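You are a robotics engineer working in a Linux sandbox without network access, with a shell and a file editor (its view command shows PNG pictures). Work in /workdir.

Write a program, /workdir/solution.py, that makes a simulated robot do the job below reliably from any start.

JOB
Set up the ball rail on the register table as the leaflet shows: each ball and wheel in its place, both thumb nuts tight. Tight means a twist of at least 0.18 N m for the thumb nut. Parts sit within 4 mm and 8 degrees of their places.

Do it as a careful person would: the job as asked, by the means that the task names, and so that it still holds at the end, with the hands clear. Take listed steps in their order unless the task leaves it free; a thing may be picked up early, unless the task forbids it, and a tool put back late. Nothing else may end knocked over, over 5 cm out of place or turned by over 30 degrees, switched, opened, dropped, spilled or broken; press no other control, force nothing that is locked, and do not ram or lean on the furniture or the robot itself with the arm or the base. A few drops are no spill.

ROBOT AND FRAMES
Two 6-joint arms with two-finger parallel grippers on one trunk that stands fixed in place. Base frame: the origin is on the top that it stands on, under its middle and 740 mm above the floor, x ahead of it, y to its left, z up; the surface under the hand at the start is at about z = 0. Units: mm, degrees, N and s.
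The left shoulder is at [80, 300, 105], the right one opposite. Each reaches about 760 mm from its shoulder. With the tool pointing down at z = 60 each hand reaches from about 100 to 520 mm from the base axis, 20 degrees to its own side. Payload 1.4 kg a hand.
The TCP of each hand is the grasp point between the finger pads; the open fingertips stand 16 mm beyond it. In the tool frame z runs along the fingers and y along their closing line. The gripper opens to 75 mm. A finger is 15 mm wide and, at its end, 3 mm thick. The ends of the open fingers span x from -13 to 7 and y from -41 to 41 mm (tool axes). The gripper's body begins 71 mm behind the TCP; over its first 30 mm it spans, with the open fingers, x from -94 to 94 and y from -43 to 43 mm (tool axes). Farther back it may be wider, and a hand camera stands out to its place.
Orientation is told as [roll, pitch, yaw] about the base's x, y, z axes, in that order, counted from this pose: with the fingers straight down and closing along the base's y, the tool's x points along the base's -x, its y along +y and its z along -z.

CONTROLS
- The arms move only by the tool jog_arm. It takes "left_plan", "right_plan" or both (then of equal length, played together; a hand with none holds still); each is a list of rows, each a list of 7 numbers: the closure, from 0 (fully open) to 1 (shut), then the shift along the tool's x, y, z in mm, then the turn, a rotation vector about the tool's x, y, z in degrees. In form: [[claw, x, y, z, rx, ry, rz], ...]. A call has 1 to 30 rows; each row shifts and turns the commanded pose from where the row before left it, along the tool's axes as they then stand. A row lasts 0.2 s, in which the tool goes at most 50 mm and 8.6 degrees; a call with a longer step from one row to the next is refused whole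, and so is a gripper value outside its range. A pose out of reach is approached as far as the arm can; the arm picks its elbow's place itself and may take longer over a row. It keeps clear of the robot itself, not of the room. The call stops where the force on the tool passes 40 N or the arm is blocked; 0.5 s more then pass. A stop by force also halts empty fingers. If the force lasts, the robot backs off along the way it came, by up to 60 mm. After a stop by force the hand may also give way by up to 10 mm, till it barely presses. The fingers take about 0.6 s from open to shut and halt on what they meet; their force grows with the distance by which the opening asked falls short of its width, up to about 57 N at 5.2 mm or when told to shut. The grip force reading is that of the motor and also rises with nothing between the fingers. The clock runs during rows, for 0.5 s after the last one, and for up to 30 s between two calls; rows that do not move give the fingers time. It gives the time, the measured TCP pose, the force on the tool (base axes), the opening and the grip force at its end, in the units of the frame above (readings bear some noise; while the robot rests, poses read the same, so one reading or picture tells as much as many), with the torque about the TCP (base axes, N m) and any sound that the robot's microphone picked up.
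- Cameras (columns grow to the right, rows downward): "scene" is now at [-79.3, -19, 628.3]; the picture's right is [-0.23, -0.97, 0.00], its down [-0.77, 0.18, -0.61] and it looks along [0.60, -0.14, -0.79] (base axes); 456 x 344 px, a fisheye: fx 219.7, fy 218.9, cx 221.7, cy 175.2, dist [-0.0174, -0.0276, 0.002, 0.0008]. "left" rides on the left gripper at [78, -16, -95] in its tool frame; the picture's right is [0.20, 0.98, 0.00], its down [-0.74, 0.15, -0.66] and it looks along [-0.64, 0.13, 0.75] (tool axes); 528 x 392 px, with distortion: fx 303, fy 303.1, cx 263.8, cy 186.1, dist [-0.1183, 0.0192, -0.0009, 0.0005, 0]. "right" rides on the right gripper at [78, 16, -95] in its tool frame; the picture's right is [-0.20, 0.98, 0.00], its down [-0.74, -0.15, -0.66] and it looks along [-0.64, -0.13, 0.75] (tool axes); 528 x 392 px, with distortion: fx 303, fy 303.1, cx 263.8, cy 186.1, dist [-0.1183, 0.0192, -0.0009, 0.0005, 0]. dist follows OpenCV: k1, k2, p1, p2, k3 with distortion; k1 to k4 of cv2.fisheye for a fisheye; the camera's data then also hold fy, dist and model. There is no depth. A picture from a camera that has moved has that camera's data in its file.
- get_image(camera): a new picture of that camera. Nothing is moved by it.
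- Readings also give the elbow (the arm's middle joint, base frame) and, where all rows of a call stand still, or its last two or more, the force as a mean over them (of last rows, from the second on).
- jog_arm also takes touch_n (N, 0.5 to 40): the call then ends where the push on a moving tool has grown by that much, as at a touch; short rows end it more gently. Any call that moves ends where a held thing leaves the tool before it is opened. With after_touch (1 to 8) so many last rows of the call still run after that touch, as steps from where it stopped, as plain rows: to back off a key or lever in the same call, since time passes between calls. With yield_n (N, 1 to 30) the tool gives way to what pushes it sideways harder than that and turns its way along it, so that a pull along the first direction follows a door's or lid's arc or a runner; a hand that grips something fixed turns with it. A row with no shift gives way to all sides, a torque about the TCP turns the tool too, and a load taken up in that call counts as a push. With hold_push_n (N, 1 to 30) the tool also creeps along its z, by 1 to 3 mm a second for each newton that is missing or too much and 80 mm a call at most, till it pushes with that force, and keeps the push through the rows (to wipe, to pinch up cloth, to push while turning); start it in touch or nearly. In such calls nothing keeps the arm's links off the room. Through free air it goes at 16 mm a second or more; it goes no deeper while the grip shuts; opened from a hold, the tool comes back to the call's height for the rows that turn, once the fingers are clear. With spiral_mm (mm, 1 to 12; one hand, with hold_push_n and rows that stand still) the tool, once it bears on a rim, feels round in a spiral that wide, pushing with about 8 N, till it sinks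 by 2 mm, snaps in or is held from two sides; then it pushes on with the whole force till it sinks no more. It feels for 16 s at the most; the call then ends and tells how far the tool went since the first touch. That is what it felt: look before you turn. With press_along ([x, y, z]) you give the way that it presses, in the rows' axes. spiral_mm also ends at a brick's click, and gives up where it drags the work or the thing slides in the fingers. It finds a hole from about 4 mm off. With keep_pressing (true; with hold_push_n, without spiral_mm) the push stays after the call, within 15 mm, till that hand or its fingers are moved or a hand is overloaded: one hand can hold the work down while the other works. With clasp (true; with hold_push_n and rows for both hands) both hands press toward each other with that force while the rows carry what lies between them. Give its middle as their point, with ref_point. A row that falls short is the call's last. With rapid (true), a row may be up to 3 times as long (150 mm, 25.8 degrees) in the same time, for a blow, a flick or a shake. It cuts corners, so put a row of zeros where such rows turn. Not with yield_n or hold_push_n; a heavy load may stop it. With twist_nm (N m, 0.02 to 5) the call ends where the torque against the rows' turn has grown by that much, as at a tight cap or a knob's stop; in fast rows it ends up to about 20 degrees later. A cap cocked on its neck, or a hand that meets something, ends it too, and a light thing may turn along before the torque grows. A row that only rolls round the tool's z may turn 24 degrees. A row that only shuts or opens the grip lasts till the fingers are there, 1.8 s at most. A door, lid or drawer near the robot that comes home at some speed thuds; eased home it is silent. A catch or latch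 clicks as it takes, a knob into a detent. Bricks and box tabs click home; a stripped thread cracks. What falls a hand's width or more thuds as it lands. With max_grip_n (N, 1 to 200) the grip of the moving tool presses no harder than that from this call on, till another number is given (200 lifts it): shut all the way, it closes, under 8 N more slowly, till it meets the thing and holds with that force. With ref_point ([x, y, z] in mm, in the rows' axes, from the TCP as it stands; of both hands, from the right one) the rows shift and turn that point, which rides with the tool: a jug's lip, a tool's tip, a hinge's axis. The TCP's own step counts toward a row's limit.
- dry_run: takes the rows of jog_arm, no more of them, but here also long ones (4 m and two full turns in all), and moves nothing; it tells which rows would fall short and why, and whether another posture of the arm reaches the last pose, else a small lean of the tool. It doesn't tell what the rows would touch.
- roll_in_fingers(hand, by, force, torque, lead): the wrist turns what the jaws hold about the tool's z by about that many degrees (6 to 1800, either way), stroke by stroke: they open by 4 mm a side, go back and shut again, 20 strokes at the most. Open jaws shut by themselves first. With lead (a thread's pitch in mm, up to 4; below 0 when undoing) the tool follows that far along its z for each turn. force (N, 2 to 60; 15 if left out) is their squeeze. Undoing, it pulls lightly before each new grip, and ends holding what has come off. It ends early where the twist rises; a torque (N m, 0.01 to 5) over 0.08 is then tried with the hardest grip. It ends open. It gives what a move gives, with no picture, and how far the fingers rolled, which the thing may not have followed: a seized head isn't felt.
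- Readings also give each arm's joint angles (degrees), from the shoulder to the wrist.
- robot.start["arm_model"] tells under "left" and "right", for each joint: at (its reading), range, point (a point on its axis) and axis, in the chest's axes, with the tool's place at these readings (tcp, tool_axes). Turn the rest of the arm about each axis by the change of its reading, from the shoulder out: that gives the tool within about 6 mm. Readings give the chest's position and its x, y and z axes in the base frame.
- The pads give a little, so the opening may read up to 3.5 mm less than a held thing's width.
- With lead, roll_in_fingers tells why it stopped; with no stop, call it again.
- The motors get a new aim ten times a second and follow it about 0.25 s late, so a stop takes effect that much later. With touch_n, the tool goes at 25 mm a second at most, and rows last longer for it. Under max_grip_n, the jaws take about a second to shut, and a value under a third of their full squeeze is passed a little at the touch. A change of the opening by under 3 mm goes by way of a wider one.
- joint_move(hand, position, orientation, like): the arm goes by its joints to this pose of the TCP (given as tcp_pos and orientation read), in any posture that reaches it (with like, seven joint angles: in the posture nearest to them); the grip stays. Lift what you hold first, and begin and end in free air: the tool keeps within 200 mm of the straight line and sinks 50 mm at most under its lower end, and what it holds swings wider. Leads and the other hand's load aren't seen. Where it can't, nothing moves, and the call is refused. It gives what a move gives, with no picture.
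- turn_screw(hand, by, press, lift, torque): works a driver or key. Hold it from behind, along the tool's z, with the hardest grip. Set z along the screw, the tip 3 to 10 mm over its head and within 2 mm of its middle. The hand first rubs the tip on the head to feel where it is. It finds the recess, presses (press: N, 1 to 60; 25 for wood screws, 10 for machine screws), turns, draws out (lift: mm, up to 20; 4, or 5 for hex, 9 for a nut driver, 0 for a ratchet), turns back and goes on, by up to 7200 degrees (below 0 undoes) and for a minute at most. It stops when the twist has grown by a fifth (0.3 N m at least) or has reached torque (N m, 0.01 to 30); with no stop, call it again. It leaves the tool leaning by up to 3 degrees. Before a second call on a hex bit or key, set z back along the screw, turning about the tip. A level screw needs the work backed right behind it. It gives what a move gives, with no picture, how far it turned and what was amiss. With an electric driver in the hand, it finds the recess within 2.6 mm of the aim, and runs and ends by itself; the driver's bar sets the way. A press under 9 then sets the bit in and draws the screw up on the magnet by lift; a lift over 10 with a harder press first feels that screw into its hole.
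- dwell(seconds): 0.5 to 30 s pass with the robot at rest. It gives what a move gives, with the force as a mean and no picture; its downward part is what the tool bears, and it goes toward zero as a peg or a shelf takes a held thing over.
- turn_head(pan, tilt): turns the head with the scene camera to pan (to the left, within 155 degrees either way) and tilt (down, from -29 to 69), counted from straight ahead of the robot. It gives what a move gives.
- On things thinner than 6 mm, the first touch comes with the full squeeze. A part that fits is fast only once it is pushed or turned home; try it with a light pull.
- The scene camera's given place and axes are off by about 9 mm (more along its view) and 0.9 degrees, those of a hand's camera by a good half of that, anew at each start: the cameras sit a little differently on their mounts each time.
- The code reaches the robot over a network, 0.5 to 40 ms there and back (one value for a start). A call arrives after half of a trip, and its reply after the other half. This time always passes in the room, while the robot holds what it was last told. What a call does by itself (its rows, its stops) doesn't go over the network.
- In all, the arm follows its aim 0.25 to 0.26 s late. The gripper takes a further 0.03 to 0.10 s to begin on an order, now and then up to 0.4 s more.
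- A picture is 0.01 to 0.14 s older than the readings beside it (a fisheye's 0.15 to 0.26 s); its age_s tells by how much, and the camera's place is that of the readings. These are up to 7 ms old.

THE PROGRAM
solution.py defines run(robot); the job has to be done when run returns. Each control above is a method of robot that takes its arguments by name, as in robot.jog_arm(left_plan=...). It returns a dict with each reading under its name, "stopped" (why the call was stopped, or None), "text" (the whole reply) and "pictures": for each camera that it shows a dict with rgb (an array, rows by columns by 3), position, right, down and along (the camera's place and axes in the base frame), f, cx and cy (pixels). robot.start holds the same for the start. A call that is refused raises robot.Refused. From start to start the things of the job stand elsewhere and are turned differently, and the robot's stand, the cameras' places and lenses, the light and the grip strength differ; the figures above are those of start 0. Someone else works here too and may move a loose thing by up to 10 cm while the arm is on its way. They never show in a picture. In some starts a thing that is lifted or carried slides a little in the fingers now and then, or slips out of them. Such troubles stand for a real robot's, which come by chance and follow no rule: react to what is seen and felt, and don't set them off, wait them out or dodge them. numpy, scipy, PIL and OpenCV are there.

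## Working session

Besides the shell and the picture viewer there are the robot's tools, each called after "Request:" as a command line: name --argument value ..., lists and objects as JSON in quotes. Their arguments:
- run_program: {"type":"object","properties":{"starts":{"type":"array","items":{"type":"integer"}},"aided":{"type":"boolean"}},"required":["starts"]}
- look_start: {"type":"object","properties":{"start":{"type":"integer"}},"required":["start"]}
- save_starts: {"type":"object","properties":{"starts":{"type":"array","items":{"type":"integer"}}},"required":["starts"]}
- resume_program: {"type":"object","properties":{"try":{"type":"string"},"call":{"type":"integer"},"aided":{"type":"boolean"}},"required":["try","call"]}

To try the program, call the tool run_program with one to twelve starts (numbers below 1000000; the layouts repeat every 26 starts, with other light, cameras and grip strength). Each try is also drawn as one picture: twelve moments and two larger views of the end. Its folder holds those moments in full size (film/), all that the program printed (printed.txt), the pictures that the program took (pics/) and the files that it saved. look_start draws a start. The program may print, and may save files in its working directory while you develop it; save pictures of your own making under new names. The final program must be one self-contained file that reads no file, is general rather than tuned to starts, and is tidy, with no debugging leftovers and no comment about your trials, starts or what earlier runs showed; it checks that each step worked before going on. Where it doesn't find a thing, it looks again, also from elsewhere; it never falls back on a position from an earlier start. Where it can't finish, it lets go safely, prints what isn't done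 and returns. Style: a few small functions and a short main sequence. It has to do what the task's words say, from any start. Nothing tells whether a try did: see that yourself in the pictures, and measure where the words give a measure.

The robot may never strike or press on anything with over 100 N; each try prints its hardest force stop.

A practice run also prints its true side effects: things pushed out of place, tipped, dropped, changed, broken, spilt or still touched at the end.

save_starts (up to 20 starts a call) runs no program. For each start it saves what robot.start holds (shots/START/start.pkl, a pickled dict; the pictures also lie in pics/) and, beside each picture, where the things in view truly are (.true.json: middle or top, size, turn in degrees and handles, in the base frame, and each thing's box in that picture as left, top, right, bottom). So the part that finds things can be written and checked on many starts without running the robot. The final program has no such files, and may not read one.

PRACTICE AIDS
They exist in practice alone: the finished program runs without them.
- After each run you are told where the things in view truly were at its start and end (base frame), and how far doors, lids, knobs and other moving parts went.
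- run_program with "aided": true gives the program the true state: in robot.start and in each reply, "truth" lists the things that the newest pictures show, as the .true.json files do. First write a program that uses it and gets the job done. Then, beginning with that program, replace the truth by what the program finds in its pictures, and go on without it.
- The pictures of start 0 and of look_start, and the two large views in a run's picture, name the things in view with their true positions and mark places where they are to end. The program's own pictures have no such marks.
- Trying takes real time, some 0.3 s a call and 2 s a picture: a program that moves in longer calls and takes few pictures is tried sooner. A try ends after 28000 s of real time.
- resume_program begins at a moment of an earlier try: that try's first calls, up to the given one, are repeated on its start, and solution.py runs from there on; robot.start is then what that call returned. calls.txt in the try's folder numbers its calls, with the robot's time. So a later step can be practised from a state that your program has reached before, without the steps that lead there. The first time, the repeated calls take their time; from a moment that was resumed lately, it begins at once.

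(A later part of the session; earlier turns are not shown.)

View /workdir/v/a.png

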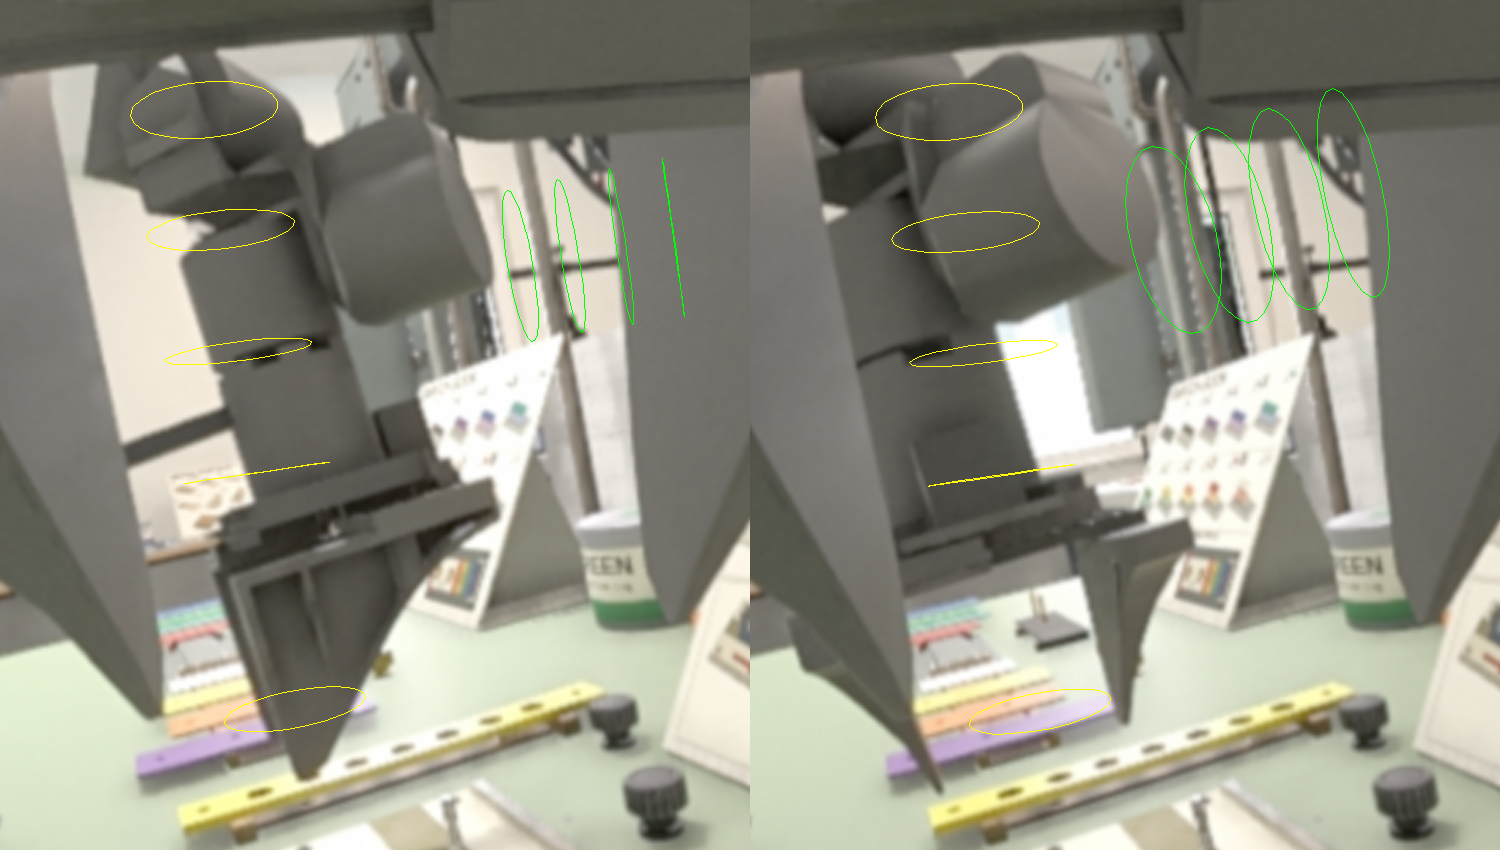

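```bash
cd /workdir && wc -l src/*.py && cat build.sh && cat src/a_vision.py
```

```text
  291 src/a_vision.py
  209 src/b_things.py
   92 src/c_kin.py
  265 src/d_arm.py
  393 src/e_steps.py
   52 src/f_main.py
 1302 total
#!/bin/bash
# build.sh [experiment.py]: solution.py = src (+ hooks + experiment)
cd /workdir
if [ -z "$1" ]; then cat src/*.py > solution.py; else cat src/*.py hooks.py $1 > solution.py; fi
python3 -m py_compile solution.py
"""Sets up the ball rail on the register table. Lengths are in mm, angles in degrees, forces in N."""
from collections import namedtuple
from dataclasses import dataclass

import cv2
import numpy as np
from scipy.linalg import block_diag
from scipy.spatial.transform import Rotation

X, Y, Z = np.eye(3)


# ---------------------------------------------------------------- frames

def unit(v):
    return v / (np.linalg.norm(v, axis=-1, keepdims=True) + 1e-12)


def turn(rotvec):
    return Rotation.from_rotvec(rotvec, degrees=True).as_matrix()


def rotvec(R):
    return Rotation.from_matrix(R).as_rotvec(degrees=True)


def frame(p=(0, 0, 0), R=np.eye(3)):
    T = np.eye(4)
    T[:3, :3], T[:3, 3] = R, p
    return T


def inv(T):
    return frame(-T[:3, :3].T @ T[:3, 3], T[:3, :3].T)


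def apply(T, points):
    return np.asarray(points, float) @ T[:3, :3].T + T[:3, 3]


def nudge(d):
    """The frame of a small step: a shift in mm, then a rotation vector in degrees."""
    return frame(d[:3], turn(d[3:]))


def step_of(T):
    return np.r_[T[:3, 3], rotvec(T[:3, :3])]


# ---------------------------------------------------------------- pictures

# Colours as log(red / green), log(blue / green) and log(green) less those of the bench, with their spreads.
TONES = {"bench": ((0, 0, -0.1), (0.06, 0.07, 0.5)), "cream": ((0.16, 0.1, 0.45), (0.07, 0.08, 0.25)),
         "olive": ((0.18, -0.09, -0.1), (0.06, 0.07, 0.3)), "wood": ((0.39, -0.18, -0.3), (0.1, 0.12, 0.4)),
         "blue": ((-0.11, 0.46, -0.6), (0.13, 0.15, 0.5)), "yellow": ((0.24, -1.2, 0.4), (0.13, 0.45, 0.5)),
         "orange": ((0.62, -0.6, -0.15), (0.14, 0.22, 0.4)), "red": ((1.1, 0.07, -0.9), (0.35, 0.15, 0.5)),
         "green": ((-0.55, -0.27, 0), (0.22, 0.13, 0.5)), "steel": ((0.12, 0.17, 0.05), (0.08, 0.07, 0.35)),
         "black": ((0.13, 0.21, -0.9), (0.09, 0.1, 0.35))}


class Picture:
    """A camera picture with its lens and the camera's pose."""

    def __init__(self, data):
        self.rgb = cv2.GaussianBlur(data["rgb"].astype(np.float32), (0, 0), 0.6)
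        self.f = np.array([data["f"], data["fy"]])
        self.c = np.array([data["cx"], data["cy"]])
        self.dist, self.fisheye = np.array(data["dist"], float), data["model"] == "fisheye"
        axes = np.array([data["right"], data["down"], data["along"]]).T
        self.pose = frame(data["position"], Rotation.from_matrix(axes).as_matrix())
        self.hidden = np.zeros(self.rgb.shape[:2], np.uint8)
        self.shades = None

    def pixels(self, q):
        """Pixels of points given in the camera's frame."""
        d = self.dist
        if self.fisheye:
            r = np.hypot(q[..., 0], q[..., 1]) + 1e-9
            t = np.arctan2(r, q[..., 2])
            xy = q[..., :2] * (t * np.polyval([*d[::-1], 1], t * t) / r)[..., None]
        else:
            a, b = np.moveaxis(q[..., :2] / np.maximum(q[..., 2:], 1e-3), -1, 0)
            r2 = np.minimum(a * a + b * b, 2.5)
            k = 1 + d[0] * r2 + d[1] * r2 ** 2 + d[4] * r2 ** 3
            xy = np.stack([a * k + 2 * d[2] * a * b + d[3] * (r2 + 2 * a * a),
                           b * k + d[2] * (r2 + 2 * b * b) + 2 * d[3] * a * b], -1)
        return np.clip(xy * self.f + self.c, -9999, 9999)

    def project(self, points):
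        return self.pixels(apply(inv(self.pose), points))

    def sample(self, uv):
        uv = uv.astype(np.float32)
        return cv2.remap(self.rgb, uv[..., 0], uv[..., 1], cv2.INTER_LINEAR, borderMode=cv2.BORDER_REPLICATE)

    def shows(self, uv, rim=4):
        h, w = self.hidden.shape
        u, v = np.moveaxis(np.round(uv).astype(int), -1, 0)
        inside = (u >= rim) & (u < w - rim) & (v >= rim) & (v < h - rim)
        return inside & (self.hidden[np.clip(v, 0, h - 1), np.clip(u, 0, w - 1)] == 0)

    def shade(self, name):
        """How surely each pixel has that colour (0 to 1); colours are told relative to the bench's."""
        if self.shades is None:
            tone = np.log(self.rgb + 6) @ np.array([[1, 0, 0], [-1, -1, 1], [0, 1, 0]], np.float32)
            red, blue, light = np.moveaxis(tone, -1, 0)
            bench = (red < -0.02) & (blue < -0.04) & (light > 3.6) & (red + blue < -0.25) & (abs(red - blue) < 0.33)
            tone -= np.median(tone[bench], 0) if bench.sum() > 500 else np.float32([-0.12, -0.22, 4.7])
            odds = {key: 1 / (1 + np.sum(((tone - np.float32(mean)) / np.float32(spread)) ** 2, -1)) ** 3
                    for key, (mean, spread) in TONES.items()}
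            total = sum(odds.values()) + 1e-4
            self.shades = {key: value / total for key, value in odds.items()}
        return self.shades[name]

    def hide(self, points, rim=3):
        """Leave out of all fits what the convex hull of these points covers."""
        points = np.asarray(points, float)
        q = apply(inv(self.pose), points[:, None, None] + np.linspace(0, 1, 9)[:, None] * (points - points[:, None])[:, :, None])
        q = q.reshape(-1, 3)
        q = q[q[:, 2] > 10]
        if len(q) > 2:
            hull = cv2.convexHull(np.round(self.pixels(q)).astype(np.int32))
            cv2.fillConvexPoly(self.hidden, hull, 1)
            cv2.polylines(self.hidden, [hull], True, 1, 2 * rim)


# ---------------------------------------------------------------- outlines
# An outline is an array with one row for each sample of an edge: its point, its direction, the way
# to its inner side, the normals of the two faces that meet in it, the colour that grows toward the
# inner side, and (radius of its rounding, length it stands for, weight).

def edge(points, tangent, inward, colour, faces=None, radius=0.0, weight=1.0):
    points = np.asarray(points, float)
    spacing = np.linalg.norm(points[1] - points[0])
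    one, two = faces if faces is not None else (0 * Z, 0 * Z)
    parts = points, tangent, inward, one, two, colour, (radius, spacing, weight)
    return np.stack([np.broadcast_to(np.asarray(a, float), points.shape) for a in parts], 1)


def line(a, b, inward, colour, spacing=2.5, **kw):
    a, b = np.array(a, float), np.array(b, float)
    n = max(2, int(np.linalg.norm(b - a) / spacing))
    return edge(a + (b - a) * ((np.arange(n) + 0.5) / n)[:, None], unit(b - a), inward, colour, **kw)


def circle(centre, r, axis=Z, n=24):
    """Points of a circle, its directions there and the ways out from its centre."""
    u = unit(np.cross(axis, X if abs(axis[0]) < 0.7 else Y))
    angle = np.arange(n)[:, None] * 2 * np.pi / n
    out = np.cos(angle) * u + np.sin(angle) * np.cross(axis, u)
    return np.asarray(centre, float) + r * out, np.cross(axis, out), out


def disc(centre, r, colour, axis=Z, n=24, **kw):
    points, tangent, out = circle(centre, r, axis, n)
    return edge(points, tangent, -out, colour, **kw)


def polygon(corners, colour, **kw):
    """A flat patch; its corners run anticlockwise as seen from above."""
    corners = np.array(corners, float)
    return np.concatenate([line(a, b, np.cross(Z, unit(b - a)), colour, **kw)
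                           for a, b in zip(corners, np.roll(corners, -1, 0))])


def block(low, high, colour, **kw):
    """The contour of a box: those of its edges show that part a seen face from an unseen one."""
    box, parts = np.array([low, high], float), []
    for k in range(3):
        i, j = (k + 1) % 3, (k + 2) % 3
        for a, b in ((0, 0), (0, 1), (1, 0), (1, 1)):
            ends = box.copy()
            ends[:, i], ends[:, j] = box[a, i], box[b, j]
            one, two = np.eye(3)[i] * (2 * a - 1), np.eye(3)[j] * (2 * b - 1)
            parts.append(line(*ends, -one - two, colour, faces=(one, two), **kw))
    return np.concatenate(parts)


def drum(a, b, r, colour, n=32, **kw):
    """The contour of a cylinder from a to b."""
    a, b = np.array(a, float), np.array(b, float)
    axis, parts = unit(b - a), []
    for centre, cap in ((a, -axis), (b, axis)):
        points, tangent, out = circle(centre, r, axis, n)
        parts.append(edge(points, tangent, -out - cap, colour, faces=(out, cap), **kw))
    return np.concatenate(parts + [rod(a, b, r, colour, **kw)])


def rod(a, b, r, colour, **kw):
    """The two straight sides of a cylinder; an edge with no inner side has it on its left."""
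    return np.concatenate([line(p, q, 0 * Z, colour, 2.0, radius=r, **kw) for p, q in ((a, b), (b, a))])


def placed(T, outline):
    out = outline.copy()
    out[:, :5] = outline[:, :5] @ T[:3, :3].T
    out[:, 0] += T[:3, 3]
    return out


EDGE_NOISE = 0.7
Fit = namedtuple("Fit", "pose share information")


def seen_edges(pic, outline, T):
    """The samples that show with the thing at T: points, pixels, inward normals, colours, weights."""
    to_cam = inv(pic.pose) @ T
    p, tangent, inward, one, two, colour, extra = np.moveaxis(outline, 1, 0)
    sight = unit(inv(to_cam)[:3, 3] - p)
    side = unit(np.cross(tangent, sight))
    side *= np.where(np.sum(side * inward, 1) < 0, -1, 1)[:, None]
    p = p - extra[:, :1] * side
    q = apply(to_cam, p)
    uv = pic.pixels(q)
    along = pic.pixels(apply(to_cam, p + 0.1 * tangent)) - uv
    normal = unit(along[:, ::-1] * [1, -1])
    normal *= np.sign(np.sum(normal * (pic.pixels(apply(to_cam, p + 0.1 * side)) - uv), 1))[:, None]
    weight = extra[:, 2] * np.minimum(1, np.linalg.norm(along, axis=1) * extra[:, 1] * 10 / 2.5)
    keep = (np.sum(one * sight, 1) * np.sum(two * sight, 1) <= 0) & (q[:, 2] > 30) & pic.shows(uv)
    return p[keep], uv[keep], normal[keep], colour[keep], weight[keep]


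def find_edges(pic, uv, normal, colour, reach):
    """How far along each normal the picture's edge lies (pixels), and how clear it is (0 to 1)."""
    s = np.arange(-reach - 1.0, reach + 1.1, 0.5)
    spots = uv[:, None] + s[:, None] * normal[:, None]
    aside = (normal[:, ::-1] * [1, -1])[:, None]
    profile = np.einsum("nsc,nc->ns", sum(pic.sample(spots + k * aside) for k in (-1, 0, 1)) / 3, colour)
    slope = profile[:, 2:] - profile[:, :-2]
    s, mid = s[2:-2], slope[:, 1:-1]
    peak = (mid >= slope[:, :-2]) & (mid > slope[:, 2:]) & (mid > 0) & pic.shows(spots[:, 2:-2], 1)
    k = np.argmax(peak * np.sqrt(np.abs(mid)) * np.exp(-0.5 * (s / reach) ** 2), 1)
    rows = np.arange(len(uv))
    before, top, after = (slope[rows, k + i] for i in range(3))
    offset = s[k] + 0.25 * np.clip((after - before) / (2 * top - before - after + 1e-6), -1, 1)
    return offset, peak[rows, k] * top ** 2 / (top ** 2 + 3.0 ** 2)


def refine(pic, outline, T, expected, hold):
    """Fit the outline's pose to the picture's edges, starting at T; hold ties it to the expected pose."""
    for reach in (7, 4, 2.5, 2):
        p, uv, normal, colour, weight = seen_edges(pic, outline, T)
        if len(p) < 8:
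            return Fit(expected, 0.0, 0 * hold)
        offset, clear = find_edges(pic, uv, normal, colour, reach)
        goal = np.sum(uv * normal, 1) + offset

        def misfit(pose):
            return np.sum(pic.project(apply(pose, p)) * normal, 1) - goal

        miss = -offset
        J = np.stack([(misfit(T @ nudge(d)) - miss) / 0.01 for d in 0.01 * np.eye(6)], 1)
        for scale in (reach / 2, reach / 3, reach / 4, reach / 5):
            w = weight * clear / (1 + (miss / scale) ** 2) ** 2 / EDGE_NOISE ** 2
            T = T @ nudge(-np.linalg.solve(J.T * w @ J + hold, J.T @ (w * miss) + hold @ step_of(inv(expected) @ T)))
            miss = misfit(T)
    return Fit(T, np.sum(weight * clear / (1 + (miss / 0.8) ** 4)) / np.sum(weight), J.T * w @ J)


def search(pic, outline, T, pixels, degrees):
    """Poses near T, as from a turned camera, at which the outline best lies on the picture's edges."""
    p, uv, normal, colour, weight = seen_edges(pic, outline, T)
    if len(p) < 8:
        return []
    pick = np.linspace(0, len(p) - 1, min(len(p), 250)).astype(int)
    uv, normal, colour, weight = uv[pick], normal[pick], colour[pick], weight[pick]
    soft = cv2.GaussianBlur(pic.rgb, (0, 0), 1.3)
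    slopes = np.concatenate([cv2.Sobel(soft, -1, 1, 0), cv2.Sobel(soft, -1, 0, 1)], 2) / 8 * (pic.hidden == 0)[..., None]
    pad = int(pixels) + 60
    slopes = np.pad(slopes, ((pad, pad), (pad, pad), (0, 0)))
    n, found = int(pixels) // 2 * 2, []
    for roll in np.arange(-degrees, degrees + 0.1, 1.5):
        spin = turn([0, 0, roll])[:2, :2]
        score = 0
        for (u, v), (a, b), c, w in zip(np.round((uv - pic.c) @ spin.T + pic.c + pad).astype(int), normal @ spin.T, colour, weight):
            patch = slopes[v - n:v + n + 1:2, u - n:u + n + 1:2] @ np.array([[*(a * c), *(b * c)], [*(b * c), *(-a * c)]], np.float32).T
            score = score + w * np.clip((patch[..., 0] - np.abs(patch[..., 1])) / 3, 0, 1)
        score = score.astype(np.float32)
        for v, u in np.argwhere(score == cv2.dilate(score, np.ones((7, 7)))):
            found.append((score[v, u], np.degrees((n - 2 * v) / pic.f[1]), np.degrees((2 * u - n) / pic.f[0]), roll))
    return [pic.pose @ frame(R=turn(angles)) @ inv(pic.pose) @ T for _, *angles in sorted(found, reverse=True)[:5]]


def fit(pic, outline, T, spread, pixels=0, degrees=0):
    """The best pose of an outline expected at T, sought that many pixels and degrees around it.

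    spread: how far the pose may differ from T in its own axes (mm, degrees), or its covariance.
    """
    hold = np.linalg.inv(spread if np.ndim(spread) == 2 else np.diag(np.square(spread)))
    starts = [T] + (search(pic, outline, T, pixels, degrees) if pixels else [])
    return max((refine(pic, outline, start, T, hold) for start in starts), key=lambda found: found.share)
```

```bash
cd /workdir && cat src/b_things.py
```

```text
# ---------------------------------------------------------------- the things
# The table's frame lies on the bench midway between the studs, with y against the red arrow. The
# rail and the keeper have their length along x and their underside at z = 0; a nut stands on z = 0.
# A ball and a wheel have their frame in their middle, the wheel its axle along y.

DARK, PALE = np.array([-1, -1, -1]) / 3, np.array([1.5, -1.2, 0])
RED, BLUE, YELLOW = np.array([1, -0.7, -0.3]), np.array([0, -1, 1]), np.array([0.5, 0.5, -1])
ORANGE, STEEL = np.array([1, -0.5, -0.5]), np.array([-1, -1, 2])

TABLE_TOP, STUD_TOP, STUD_SPAN = 12, 50, 115
POCKET_PITCH, FORK_SPAN, BAR_PASS = 28, 165, 70
RAIL_SEAT, KEEPER_SEAT, NUT_SEAT, THREAD_TOP = 15, 32, 38, 44


def corners(low, high):
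    return np.array([(x, y, z) for x in (low[0], high[0]) for y in (low[1], high[1]) for z in (low[2], high[2])], float)


def table_outline(bare):
    z = TABLE_TOP
    arrow = [(0, 100.2), (11.9, 131.5), (4.1, 131.5), (4.1, 169.9), (-4.1, 169.9), (-4.1, 131.5), (-11.9, 131.5)]
    parts = [polygon([(x - 40.95, y, z) for x, y in arrow], RED, spacing=1.5)]
    for s in (1, -1):
        parts += [disc((x, s * 198, z + 0.6), 3.9, DARK, n=14) for x in (-47.9, 27.8)]
        parts += [line((x, s * (0 if bare else 182), z), (x, s * 200, z), -np.sign(x) * X, DARK) for x in (-13.93, 13.93)]
        if bare:
            parts.append(rod((0, s * STUD_SPAN, z + 8), (0, s * STUD_SPAN, STUD_TOP - 4), 3, STEEL, weight=0.2))
    rim, guide = np.array([(-57.1, -207.3, 0), (47, -207.3, 0), (47, 207.3, 0), (-57.1, 207.3, 0)]), unit(X + Z / 2)
    for a, b in zip(rim, np.roll(rim, -1, 0)):
        inward = np.cross(Z, unit(b - a))
        top = guide if inward[0] < -0.5 else Z
        parts.append(line(a + 9.3 * Z, b + 9.3 * Z, inward - Z, PALE, 4, radius=2.7, faces=(top, -inward), weight=0.5))
    parts.append(line((45.8, -195, 17.3), (45.8, 195, 17.3), -X - Z, PALE, 4, faces=(Z, guide), weight=0.3))
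    return np.concatenate(parts)


def rail_outline(covered=False):
    body = block((-135, -16.9, 0), (135, 16.9, 11.8), BLUE)
    parts = [body[np.abs(body[:, 1, 0]) > 0.5]]
    for s in (1, -1):
        for t in (1, -1):
            for a, b in ((135.3, 160.2), (169.7, 178.4)):
                prong = block(*np.sort([(s * a, t * 8.6, 12), (s * b, t * 14.7, 26)], 0), BLUE, spacing=1.5, weight=0.7)
                parts.append(prong[prong[:, 0, 2] > 12])
        if not covered:
            parts += [disc((s * STUD_SPAN, 0, 17), 3.5, DARK, n=14), disc((s * STUD_SPAN, 0, 17), 10, -DARK, weight=0.3)]
    if not covered:
        parts += [disc((k * POCKET_PITCH, 0, 11.8), 11.9, 0.2 * DARK - BLUE, n=28) for k in range(-3, 4)]
    return np.concatenate(parts)


def keeper_outline():
    return np.concatenate([block((-128, -15, 0), (128, 15, 6), YELLOW)]
                          + [disc((k * POCKET_PITCH, 0, 6), 7.85, -YELLOW) for k in range(-3, 4)]
                          + [disc((s * STUD_SPAN, 0, 6), 3.5, -YELLOW, n=14) for s in (1, -1)])


def nut_outline():
    knob = drum((0, 0, 13.4), (0, 0, 24.2), 13.6, DARK + np.array([0.5, -1, 0.5]))
    foot = drum((0, 0, 0), (0, 0, 3), 9.6, DARK)
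    ring = [disc((0, 0, 26), 9.4, DARK, weight=0.5), disc((0, 0, 26), 8.2, -DARK, weight=0.5)]
    return np.concatenate([knob, foot[foot[:, 0, 2] < 0.1], *ring])


def wheel_outline(colour):
    wheel = drum((0, -6, 0), (0, 6, 0), 21.8, colour, n=48)
    return wheel[wheel[:, 0, 2] > -9]


def finger_outline(width):
    parts = []
    for s in (1, -1):
        tip, back, heel, knee, root, wing = (np.array([(5.3, 0, 16), (5.3, 2.8, 16), (-7.5, 0, 16), (5.3, 7.55, -11.05),
                                                       (5.3, 21.6, -45), (-38.7, 1.3, -20)]) + Y * width / 2) * [1, s, 1]
        parts += [line(back, knee, -s * Y, DARK, 1.5), line(knee, root, -s * Y, DARK, 1.5), line(tip, back, -Z, DARK, 0.6),
                  line(heel, wing, s * Y, DARK, 1.5), line(tip, heel, s * Y, DARK, 1.5)]
    return np.concatenate(parts)


CAMERA = corners((70, -25, -110), (98, 25, -80))


def hand_parts(width):
    """The corners of the convex parts of the hand, in the tool's frame."""
    end = [(5.3, 0, 16), (5.3, 2.8, 16), (-7.5, 0, 16), (5.3, 7.6, -11), (-39, 1.3, -20), (5.3, 0, -11)]
    root = [(5.3, 7.6, -11), (5.3, 0, -11), (-39, 1.3, -20), (-60, 1.5, -45), (-60, 2, -70), (6, 29, -58), (6, 29, -75), (6, 3, -75)]
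    fingers = [(np.array(part) + Y * width / 2) * [1, s, 1] for part in (end, root) for s in (1, -1)]
    return fingers + [corners((-12, -75, -90), (8, 75, -66))]


@dataclass(eq=False)
class Kind:
    name: str
    tone: str
    outline: np.ndarray
    patch: tuple  # half the length and width that it covers as seen from above,
    level: float  # at this height
    rest: float = 0  # the height of its frame where it lies in wait
    box: np.ndarray = None
    spread: tuple = ()  # how far its pose may differ from the expected one where it lies,
    play: tuple = ()  # and in the fingers
    hold: tuple = ()  # the height of the point by which it is held, and how far beyond the TCP that is held
    width: float = 0
    squeeze: float = 200


def ball(name, tone):
    return Kind(name, tone, None, (11, 11), 16, 16, corners((-9, -9, -9), (9, 9, 9)), (8, 8, 0.5), (3, 0.5, 2), (0, 11), 22, 25)


def wheel(name, tone, edge):
    return Kind(name, tone, wheel_outline(edge), (20, 11), 31, 22, corners((-21, -10, -22), (21, 10, 22)),
                (8, 8, 1, 2, 0.1, 3), (3, 0.5, 3, 0.5, 0.1, 0.5), (0, 24), 12, 30)


TABLE = Kind("register table", "cream", table_outline(True), (210, 55), 12)
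RAIL = Kind("ball rail", "blue", rail_outline(), (179, 17), 12, 0, corners((-179, -17, 0), (179, 17, 26)),
            (15, 10, 2, 1, 1, 3), (4, 1, 3, 0.7, 4, 0.7), (6, 12.5), 34)
KEEPER = Kind("keeper bar", "yellow", keeper_outline(), (128, 15), 12, 6, corners((-128, -15, 0), (128, 15, 6)),
              (10, 10, 6, 1, 1, 3), (4, 1, 3, 0.7, 4, 0.7), (3, 13.5), 30)
NUT = Kind("thumb nut", "black", nut_outline(), (14, 14), 18, 0, corners((-13, -13, 0), (13, 13, 26)),
           (8, 8, 0.5, 0.5, 0.5, 0.1), (2, 0.5, 1.5, 0.5, 1.5, 0.1), (19, 8), 27.5)
RUBBER_WHEEL, BRUSH_WHEEL = wheel("rubber wheel", "black", DARK), wheel("brush wheel", "orange", ORANGE)
STEEL_BALL, GLASS_BALL, PLASTIC_BALL = ball("steel ball", "steel"), ball("glass ball", "green"), ball("plastic ball", "red")
BARS, WHEELS, BALLS = (RAIL, KEEPER), (RUBBER_WHEEL, BRUSH_WHEEL), (STEEL_BALL, GLASS_BALL, PLASTIC_BALL)


def fit_ball(pic, kind, T, spread):
    """Fit a ball to the round patch of its colour within 10 mm of T."""
    sight = unit(T[:3, 3] - pic.pose[:3, 3])
    across = unit(np.cross(sight, pic.pose[:3, 1]))
    a, b = np.meshgrid(*[np.arange(-28, 28.1, 0.5)] * 2)
    grid, r = a[..., None] * across + b[..., None] * np.cross(sight, across), np.hypot(a, b)
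    uv = pic.project(T[:3, 3] + grid).astype(np.float32)
    shown = np.float32(pic.shows(uv, 1))
    colour = shown * cv2.remap(pic.shade(kind.tone), uv[..., 0], uv[..., 1], cv2.INTER_LINEAR)
    disc, ring = np.float32(np.clip((11 - r) / 3, 0, 1)), np.float32((r > 11) & (r < 15))
    inside = cv2.filter2D(colour, -1, disc) / disc.sum()
    around = cv2.filter2D(colour, -1, ring) / (cv2.filter2D(shown, -1, ring) + 50)
    score = np.where(r < 10, inside - 1.3 * around, -1)
    shift, way = (grid.reshape(-1, 3)[score.argmax()] @ T[:3, :3], sight @ T[:3, :3])
    weighed = way / np.square(spread[:3])
    return Fit(T @ frame(shift - way * (shift @ weighed) / (way @ weighed)), score.max(), None)


def measure(pic, kind, T, pixels=0, spread=None):
    """Fit a thing expected at T to the picture; a bar is also tried one pocket to either side."""
    spread = spread or kind.spread
    if kind in BALLS:
        return fit_ball(pic, kind, T, spread)
    found = fit(pic, kind.outline, T, spread, pixels, 3 if kind in BARS else 0)
    others = [fit(pic, kind.outline, found.pose @ frame(k * POCKET_PITCH * X), spread) for k in (1, -1) if kind in BARS]
    return max([found] + others, key=lambda one: one.share - (0 if one is found else 0.02))


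def coloured(pic, kind, T):
    """The share of the thing's middle that has its colour in the picture."""
    spots = apply(T, np.mean(kind.box, 0) + np.stack(np.meshgrid(*[np.linspace(-4, 4, 5)] * 3), -1).reshape(-1, 3))
    uv = pic.project(spots + (14 * Z if kind in WHEELS else 6 * Z if kind is NUT else 0))
    u, v = np.round(uv[pic.shows(uv)]).astype(int).T
    return pic.shade(kind.tone)[v, u].sum() / len(uv)


# ---------------------------------------------------------------- finding things by their colour

CELL = 2.0
BENCH = np.stack(np.meshgrid(np.arange(-60, 760, CELL), np.arange(-640, 640, CELL), [0.0], indexing="ij"), -1)[:, :, 0]


def from_above(pic, image, level):
    """An image laid out on the bench's grid at that height, and where the picture shows the grid."""
    q = apply(inv(pic.pose), BENCH + level * Z)
    uv = pic.pixels(q).astype(np.float32)
    shown = pic.shows(uv, 1) & (q[..., 2] > 30)
    return cv2.remap(image, uv[..., 0], uv[..., 1], cv2.INTER_LINEAR), shown


def stencils(kind, yaw):
    """Weights that add up to 1: those of the thing's patch, and those of a rim around it."""
    long, wide = kind.patch
    n = int((long + 16) / CELL)
    grid = np.stack(np.meshgrid(*[np.arange(-n, n + 1) * CELL] * 2, [0], indexing="ij"), -1)[:, :, 0]
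    along, across, _ = np.moveaxis(grid @ turn(yaw * Z), -1, 0)
    outside = np.maximum(abs(along) - long, abs(across) - wide)
    if long < 50:
        outside = np.hypot(np.maximum(abs(along) - long + wide, 0), across) - wide
    patch, rim = np.clip(-outside / 4, 0, 1), np.clip(np.minimum(outside / 6, (16 - outside) / 3), 0, 1)
    return np.float32(patch / patch.sum()), np.float32(rim / rim.sum())


def spots(pic, kind, yaws, table=None):
    """Where the picture shows a patch like the thing's on the bench or the table: (score, pose), the best first."""
    colour = pic.shade(kind.tone) + (pic.shade("olive") + pic.shade("steel") if kind is TABLE else 0)
    layers, shown = from_above(pic, np.dstack([colour, pic.shade("bench") + pic.shade("wood")]), kind.level)
    colour, ground = np.moveaxis(layers, -1, 0)
    if kind in BARS:
        ground = 1 - colour
    elif table is not None:
        on_table = np.all(np.abs(apply(inv(table), BENCH)[..., :2] + [5, 0]) < TABLE.patch[::-1], -1)
        ground = np.where(on_table, 1 - colour, ground)
    colour, ground = np.float32(np.where(shown, colour, 0.35)), np.float32(np.where(shown, ground, 0.75))
    scores = np.array([cv2.filter2D(colour, -1, patch) + cv2.filter2D(ground, -1, rim) - 1
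                       for patch, rim in (stencils(kind, yaw) for yaw in yaws)])
    best = scores.max(0)
    peaks = np.argwhere((best == cv2.dilate(best, np.ones((13, 13)))) & (best > 0.26))
    found = [(best[i, j], frame(BENCH[i, j] + kind.rest * Z, turn(yaws[scores[:, i, j].argmax()] * Z))) for i, j in peaks]
    return sorted(found, key=lambda spot: -spot[0])
```

```bash
cd /workdir && cat src/c_kin.py src/d_arm.py
```

```text
# ---------------------------------------------------------------- where the hands truly are

DOWN = np.diag([-1.0, 1.0, -1.0])
JOINTS = [0, 1, 3, 4, 5, 6]


def shifted(T, d):
    """T shifted by d[:3] and turned by d[3:] about its own origin, in the base's axes."""
    return frame(T[:3, 3] + d[:3], turn(d[3:]) @ T[:3, :3])


def offset(T, goal):
    """The shift and turn, in the base's axes, that lead from T to goal."""
    return np.r_[goal[:3, 3] - T[:3, 3], rotvec(goal[:3, :3] @ T[:3, :3].T)]


class Linkage:
    """An arm's joints, and what sightings of the table have taught about the errors of their readings.

    The error of the tool's pose is a Gaussian process: offsets and sag of the joints and misplaced
    mounts hold everywhere, and a small rest holds only near the posture in which it was seen.
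    """
    LOCAL = np.diag(np.square([0.7, 0.7, 0.7, 0.15, 0.15, 0.2]))
    PLAY = np.diag(np.square([0.3, 0.3, 0.3, 0.1, 0.1, 0.2]))

    def __init__(self, model, chest):
        self.at, self.range = np.array(model["at"])[JOINTS], np.array(model["range"])[JOINTS]
        self.points, self.axes = np.array(model["point"])[JOINTS] + chest, unit(np.array(model["axis"])[JOINTS])
        self.tool = frame(np.add(model["tcp"], chest), Rotation.from_matrix(np.transpose(model["tool_axes"])).as_matrix())
        self.base = self.points[0] * [1, 1, 0]
        self.sightings = []

    def chain(self, q):
        """The tool's pose, and a point and the axis of each joint."""
        T, points, axes = np.eye(4), [], []
        for p, a, R in zip(self.points, self.axes, turn(self.axes * (q - self.at)[:, None])):
            points.append(apply(T, p))
            axes.append(T[:3, :3] @ a)
            T = T @ frame(p - R @ p, R)
        return T @ self.tool, np.array(points), np.array(axes)

    @staticmethod
    def swing(T, points, axes):
        """How the tool at T moves for one degree about each of these axes."""
        return np.hstack([np.radians(np.cross(axes, T[:3, 3] - points)), axes]).T

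    def solve(self, goal):
        """The joint angles that read as this pose, and the room that they leave to their limits."""
        x, y, _ = goal[:3, 3] - self.base
        q = np.r_[np.degrees(np.arctan2(y, x)) * self.axes[0, 2], self.at[1:]]
        for _ in range(30):
            T, points, axes = self.chain(q)
            d = np.linalg.lstsq(self.swing(T, points, axes), offset(T, goal), rcond=1e-3)[0]
            q = q + d * min(1, 25 / np.abs(d).max(initial=1))
            if np.abs(d).max() < 0.1:
                return q, min(np.min(q - self.range[:, 0]), np.min(self.range[:, 1] - q))
        return q, -90

    def causes(self, q):
        """The tool's error for each of its lasting causes, at their usual sizes."""
        T, points, axes = self.chain(q)
        joints = self.swing(T, points, axes)
        lever = np.sum(np.cross(apply(T, -130 * Z) - points, -Z) * axes, 1) / 300
        return np.hstack([2.0 * joints, lever * joints, np.eye(6, 3) * [15, 15, 8], 0.7 * self.swing(T, self.base, np.eye(3)),
                          block_diag(0.7 * T[:3, :3], 0.3 * T[:3, :3])])

    def error(self, q):
        """The tool's true pose less the one that is read at these joint angles, and its covariance."""
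        angles = np.array([q] + [sighting[0] for sighting in self.sightings])
        causes = np.vstack([self.causes(q)] + [sighting[1] for sighting in self.sightings])
        near = np.exp(-0.5 * np.sum(((angles[:, None] - angles) / [20, 20, 20, 20, 20, 60]) ** 2, -1))
        K = causes @ causes.T + np.kron(near, self.LOCAL) + np.kron(np.eye(len(angles)), self.PLAY)
        if not self.sightings:
            return np.zeros(6), K
        information = block_diag(*[sighting[2] for sighting in self.sightings])
        gain = np.linalg.solve(np.eye(len(information)) + K[6:, 6:] @ information, K[6:, :6]).T
        return gain @ np.concatenate([sighting[3] for sighting in self.sightings]), K[:6, :6] - gain @ information @ K[6:, :6]

    def sight(self, pic, q, read, mount, anchor, pixels):
        """Fit the anchor, an outline in the base frame, to a hand's picture and learn from it; gives its share."""
        error, spread = self.error(q)
        tool = shifted(read, error)
        pivot, pic.pose = frame(tool[:3, 3]), tool @ mount
        found = fit(pic, placed(inv(pivot), anchor), pivot, spread, pixels, pixels // 8)
        if found.share > (0.5 if pixels else 0.35):
            step = offset(tool, pivot @ inv(found.pose) @ tool)
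            evidence = found.information @ (error + step) + np.linalg.solve(spread, step)
            self.sightings.append((q, self.causes(q), found.information, evidence))
            pic.pose = shifted(tool, step) @ mount
        return found.share


# ---------------------------------------------------------------- arms

class Trouble(Exception):
    """A step that did not work."""


def pointing(yaw, lean=0.0):
    """The tool's axes with its camera looking along yaw and its fingers leaning that way."""
    return turn(yaw * Z) @ turn(-lean * Y) @ DOWN


def raised(T, dz):
    return frame(dz * Z) @ T


def heading(v):
    return np.degrees(np.arctan2(v[1], v[0]))


def apart(A, B):
    """The level distance between two frames."""
    return np.linalg.norm(A[:2, 3] - B[:2, 3])


class Arm:
    """One arm with its hand and camera. Poses are true ones, as far as the table's sightings tell."""

    def __init__(self, cell, side):
        self.cell, self.side, self.sign = cell, side, 1 if side == "left" else -1
        self.linkage = Linkage(cell.state["arm_model"][side], cell.state["chest position"])
        self.mount = inv(self.read) @ Picture(cell.state["pictures"][side]).pose
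        self.home = frame((290, self.sign * 370, 115), pointing(0))
        self.claw, self.load, self.in_hand, self.origin = 0.0, None, None, None

    def reading(self, name):
        return np.array(self.cell.state[f"{self.side}_{name}"])

    @property
    def width(self):
        return float(self.reading("width"))

    @property
    def angles(self):
        return self.reading("joint angles")[JOINTS]

    @property
    def read(self):
        R = Rotation.from_euler("xyz", self.reading("orientation"), degrees=True).as_matrix()
        return frame(self.reading("tcp_pos"), R @ DOWN)

    @property
    def pose(self):
        return shifted(self.read, self.linkage.error(self.angles)[0])

    def holding(self, T):
        """The tool's pose with its load at T."""
        return T @ inv(self.in_hand)

    def polar(self, T):
        """The level distance and the bearing of T from the arm's foot."""
        way = (T[:3, 3] - self.linkage.base)[:2]
        return np.linalg.norm(way), heading(way)

    def roll(self, T):
        """How far the camera at this pose of the tool is turned away from looking outward."""
        return (heading(-T[:, 0]) - self.polar(T)[1] + 180) % 360 - 180

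    def as_read(self, goal):
        """What the readings are when the tool is truly at goal."""
        read = shifted(goal, -self.linkage.error(self.angles)[0])
        return shifted(goal, -self.linkage.error(self.linkage.solve(read)[0])[0])

    def reaches(self, *goals):
        return all(self.linkage.solve(self.as_read(goal))[1] > 2 for goal in goals)

    def clears_body(self, *goals):
        """Whether the hand keeps clear of the robot at these poses, with some room to spare."""
        inward = frame(turn(self.polar(goals[-1])[1] * Z) @ (-8 * X))
        way = [self.read] + [self.as_read(T) for T in (self.outside(goals[0]), *[inward @ goal for goal in goals])]
        return not any("fall short" in key for key in self.cell.robot.dry_run(**{self.side + "_plan": self.rows(way)}))

    def outside(self, T):
        """T, moved away from the arm's foot if it is close to it."""
        radius, bearing = self.polar(T)
        return frame(turn(bearing * Z) @ (max(0, 190 - radius) * X)) @ T

    def leaning(self, T):
        """T, with the fingers leaning outward as far as it takes to reach it."""
        axis = turn(self.polar(T)[1] * Z) @ -Y
        for lean in range(0, 41, 4):
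            if self.reaches(goal := shifted(T, np.r_[0, 0, 0, lean * axis])):
                return goal
        raise Trouble(f"the {self.side} arm cannot reach {np.round(T[:3, 3])}")

    def aloft(self, T):
        """T, raised till the hand and its load pass over all that stands on the bench."""
        points = np.vstack([hand_parts(30)[0], CAMERA] + ([apply(self.in_hand, self.load.box)] if self.load else []))
        return raised(T, max(0, self.cell.top + 10 - apply(T, points)[:, 2].min()))

    def rows(self, way):
        return [[self.claw, *map(float, step_of(inv(a) @ b))] for a, b in zip(way, way[1:])]

    def jog(self, way, **options):
        """Move through these poses, given as they read, one a row. Tells whether twist_nm stopped the move."""
        rows = self.rows([self.read, *way])
        for first in range(0, len(rows), 30):
            stopped = self.cell.call("jog_arm", **{self.side + "_plan": rows[first:first + 30]}, **options)["stopped"]
            if stopped and "twist_nm" in options and "torque" in stopped:
                return True
            if stopped:
                raise Trouble(f"the {self.side} arm was {stopped}")
        return False

    def go(self, *goals, pace=None):
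        """Move through the goals, starting and ending gently at each."""
        way, pace = [self.read], pace or (28 if self.load else 40)
        for goal in map(self.as_read, goals):
            start, leg = way[-1], offset(way[-1], goal)
            if abs(leg[5]) > 90 and abs(self.roll(shifted(start, leg / 2))) > 120:
                leg[3:] *= 1 - 360 / np.linalg.norm(leg[3:])
            shares = np.ones(int(max(np.linalg.norm(leg[:3]) / pace, np.linalg.norm(leg[3:]) / min(8, pace / 4)) + 0.95) + 1)
            shares[[0, -1]] = 0.5
            way += [shifted(start, share * leg) for share in np.cumsum(shares) / shares.sum()]
        self.jog(way[1:])

    def miss(self, goal):
        way = offset(self.pose, goal)
        return max(np.linalg.norm(way[:3]), 2 * np.linalg.norm(way[3:]))

    def settle(self, goal, within=1.5, tries=3):
        """Creep up on a goal close by, without pressing on if something is in the way."""
        for _ in range(tries):
            before = self.miss(goal)
            if before <= within:
                return
            self.go(goal)
            if self.miss(goal) > max(2, 0.7 * before):
                return

    def move(self, goal, within=3, pace=None):
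        self.go(goal, pace=pace)
        self.settle(goal, within)

    def travel(self, goal, *then):
        """Go to goal over the top of all that stands on the bench."""
        start, end = self.aloft(self.pose), self.aloft(goal)
        way = [self.pose]
        for T in (start, self.outside(start), self.outside(end), end):
            if np.linalg.norm(T[:3, 3] - way[-1][:3, 3]) > 4 and np.linalg.norm(T[:3, 3] - goal[:3, 3]) > 4:
                way.append(self.leaning(T))
        self.go(*way[1:], goal, *then)

    def park(self):
        if self.miss(self.home) > 15:
            self.travel(self.home)

    def open(self, width=75):
        self.claw, self.load = 1 - width / 75, None
        self.jog([self.read] * 3, max_grip_n=200)

    def grip(self, kind):
        self.claw = 1.0
        self.jog([self.read] * 5, max_grip_n=kind.squeeze)
        if abs(self.width - kind.width + 0.5) > 3:
            raise Trouble(f"the fingers missed the {kind.name}")

    def picture(self, data, width):
        """A picture of the hand's camera in the tool's frame, less what the hand hides."""
        pic = Picture(data)
        pic.pose = self.mount
        for part in hand_parts(width):
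            pic.hide(part)
        return pic

    def look(self, at_load=True):
        """A picture whose pose is checked against the table if that shows. It also updates the load's place."""
        pic = self.picture(self.cell.call("get_image", camera=self.side)["pictures"][self.side], self.width)
        if self.load and at_load:
            found = measure(pic, self.load, self.in_hand, 20, self.load.play)
            if found.share < 0.25 or abs(self.width - self.load.width) > 4:
                raise Trouble(f"the {self.load.name} is not where it was in the fingers")
            self.in_hand = found.pose
        if self.load:
            pic.hide(apply(self.in_hand, self.load.box))
        pic.pose = self.pose @ self.mount
        self.cell.hide_robot(pic, [arm for arm in self.cell.arms if arm is not self])
        if len(seen_edges(pic, self.cell.anchor, np.eye(4))[0]) > 90:
            self.linkage.sight(pic, self.angles, self.read, self.mount, self.cell.anchor, 0)
        return pic

    def look_at(self, T):
        """A picture of the place T, with the open hand well above it."""
        radius, bearing = self.polar(T)
        bearing = np.clip(bearing, -85, 85)
        yaw = bearing - self.sign * (90 if radius < 170 else 0)
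        self.cell.make_way(self)
        self.claw = 0.0
        self.travel(frame(self.linkage.base + turn(bearing * Z) @ (np.clip(radius - 20, 180, 320), 0, 100), pointing(yaw)))
        return self.look()

    def calibrate(self, views):
        """Learn the camera's mount from the fingers and the arm's errors from the table, seen from these poses."""
        shots = []
        for view in views:
            self.travel(self.leaning(view))
            shots.append((self.cell.call("get_image", camera=self.side)["pictures"][self.side], self.angles, self.read))
        pic = Picture({**shots[0][0], "rgb": np.mean([shot[0]["rgb"] for shot in shots], 0)})
        pic.pose = self.mount
        fingers = fit(pic, finger_outline(75), np.eye(4), [5, 5, 5, 0.4, 0.4, 0.4], 24)
        if fingers.share < 0.6:
            raise Trouble(f"the {self.side} camera does not show its fingers clearly")
        self.mount = inv(fingers.pose) @ self.mount
        for pixels in (64, 16):
            for data, angles, read in shots:
                self.linkage.sightings = [sighting for sighting in self.linkage.sightings if sighting[0] is not angles]
                self.linkage.sight(self.picture(data, 75), angles, read, self.mount, self.cell.anchor, pixels)
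        if len(self.linkage.sightings) < len(views) - 1:
            raise Trouble(f"the {self.side} camera does not find the register table")


class Cell:
    """The robot, the table and what has been put on it."""

    def __init__(self, robot):
        self.robot, self.state = robot, dict(robot.start)
        self.arms = [Arm(self, "left"), Arm(self, "right")]
        self.table = self.anchor = self.view = None
        self.top, self.filled, self.troubled = STUD_TOP, [], False

    def call(self, name, **arguments):
        reply = getattr(self.robot, name)(**arguments)
        self.state.update(reply)
        return reply

    def hide_robot(self, pic, arms):
        """Leave the robot's trunk and feet and these arms out of the picture."""
        pic.hide(corners((-55, -55, 0), (55, 55, 60)))
        for arm in self.arms:
            pic.hide(arm.linkage.base + corners((-40, -105, 0), (40, 105, 5)))
        for arm in arms:
            tool, joints, _ = arm.linkage.chain(arm.angles)
            for a, b in zip([arm.linkage.base, *joints[1:]], joints[1:]):
                pic.hide(np.vstack([end + corners([-25] * 3, [25] * 3) for end in (a, b)]), 1)
            pic.hide(apply(tool, corners((-40, -70, -140), (30, 70, 16))), 1)

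    def overview(self):
        """A new picture of the head's camera."""
        self.view = Picture(self.call("get_image", camera="scene")["pictures"]["scene"])
        self.hide_robot(self.view, self.arms)
        return self.view

    def seat(self, y, z, yaw=90):
        """A frame on the line of the studs."""
        return self.table @ frame((0, y, z), turn(yaw * Z))

    def arm_for(self, T, liked=None):
        """The liked arm if T is well within its reach, else the nearer one."""
        return liked if liked and liked.polar(T)[0] < 480 else min(self.arms, key=lambda arm: arm.polar(T)[0])

    def make_way(self, arm):
        for other in self.arms:
            if other is not arm:
                other.park()
```

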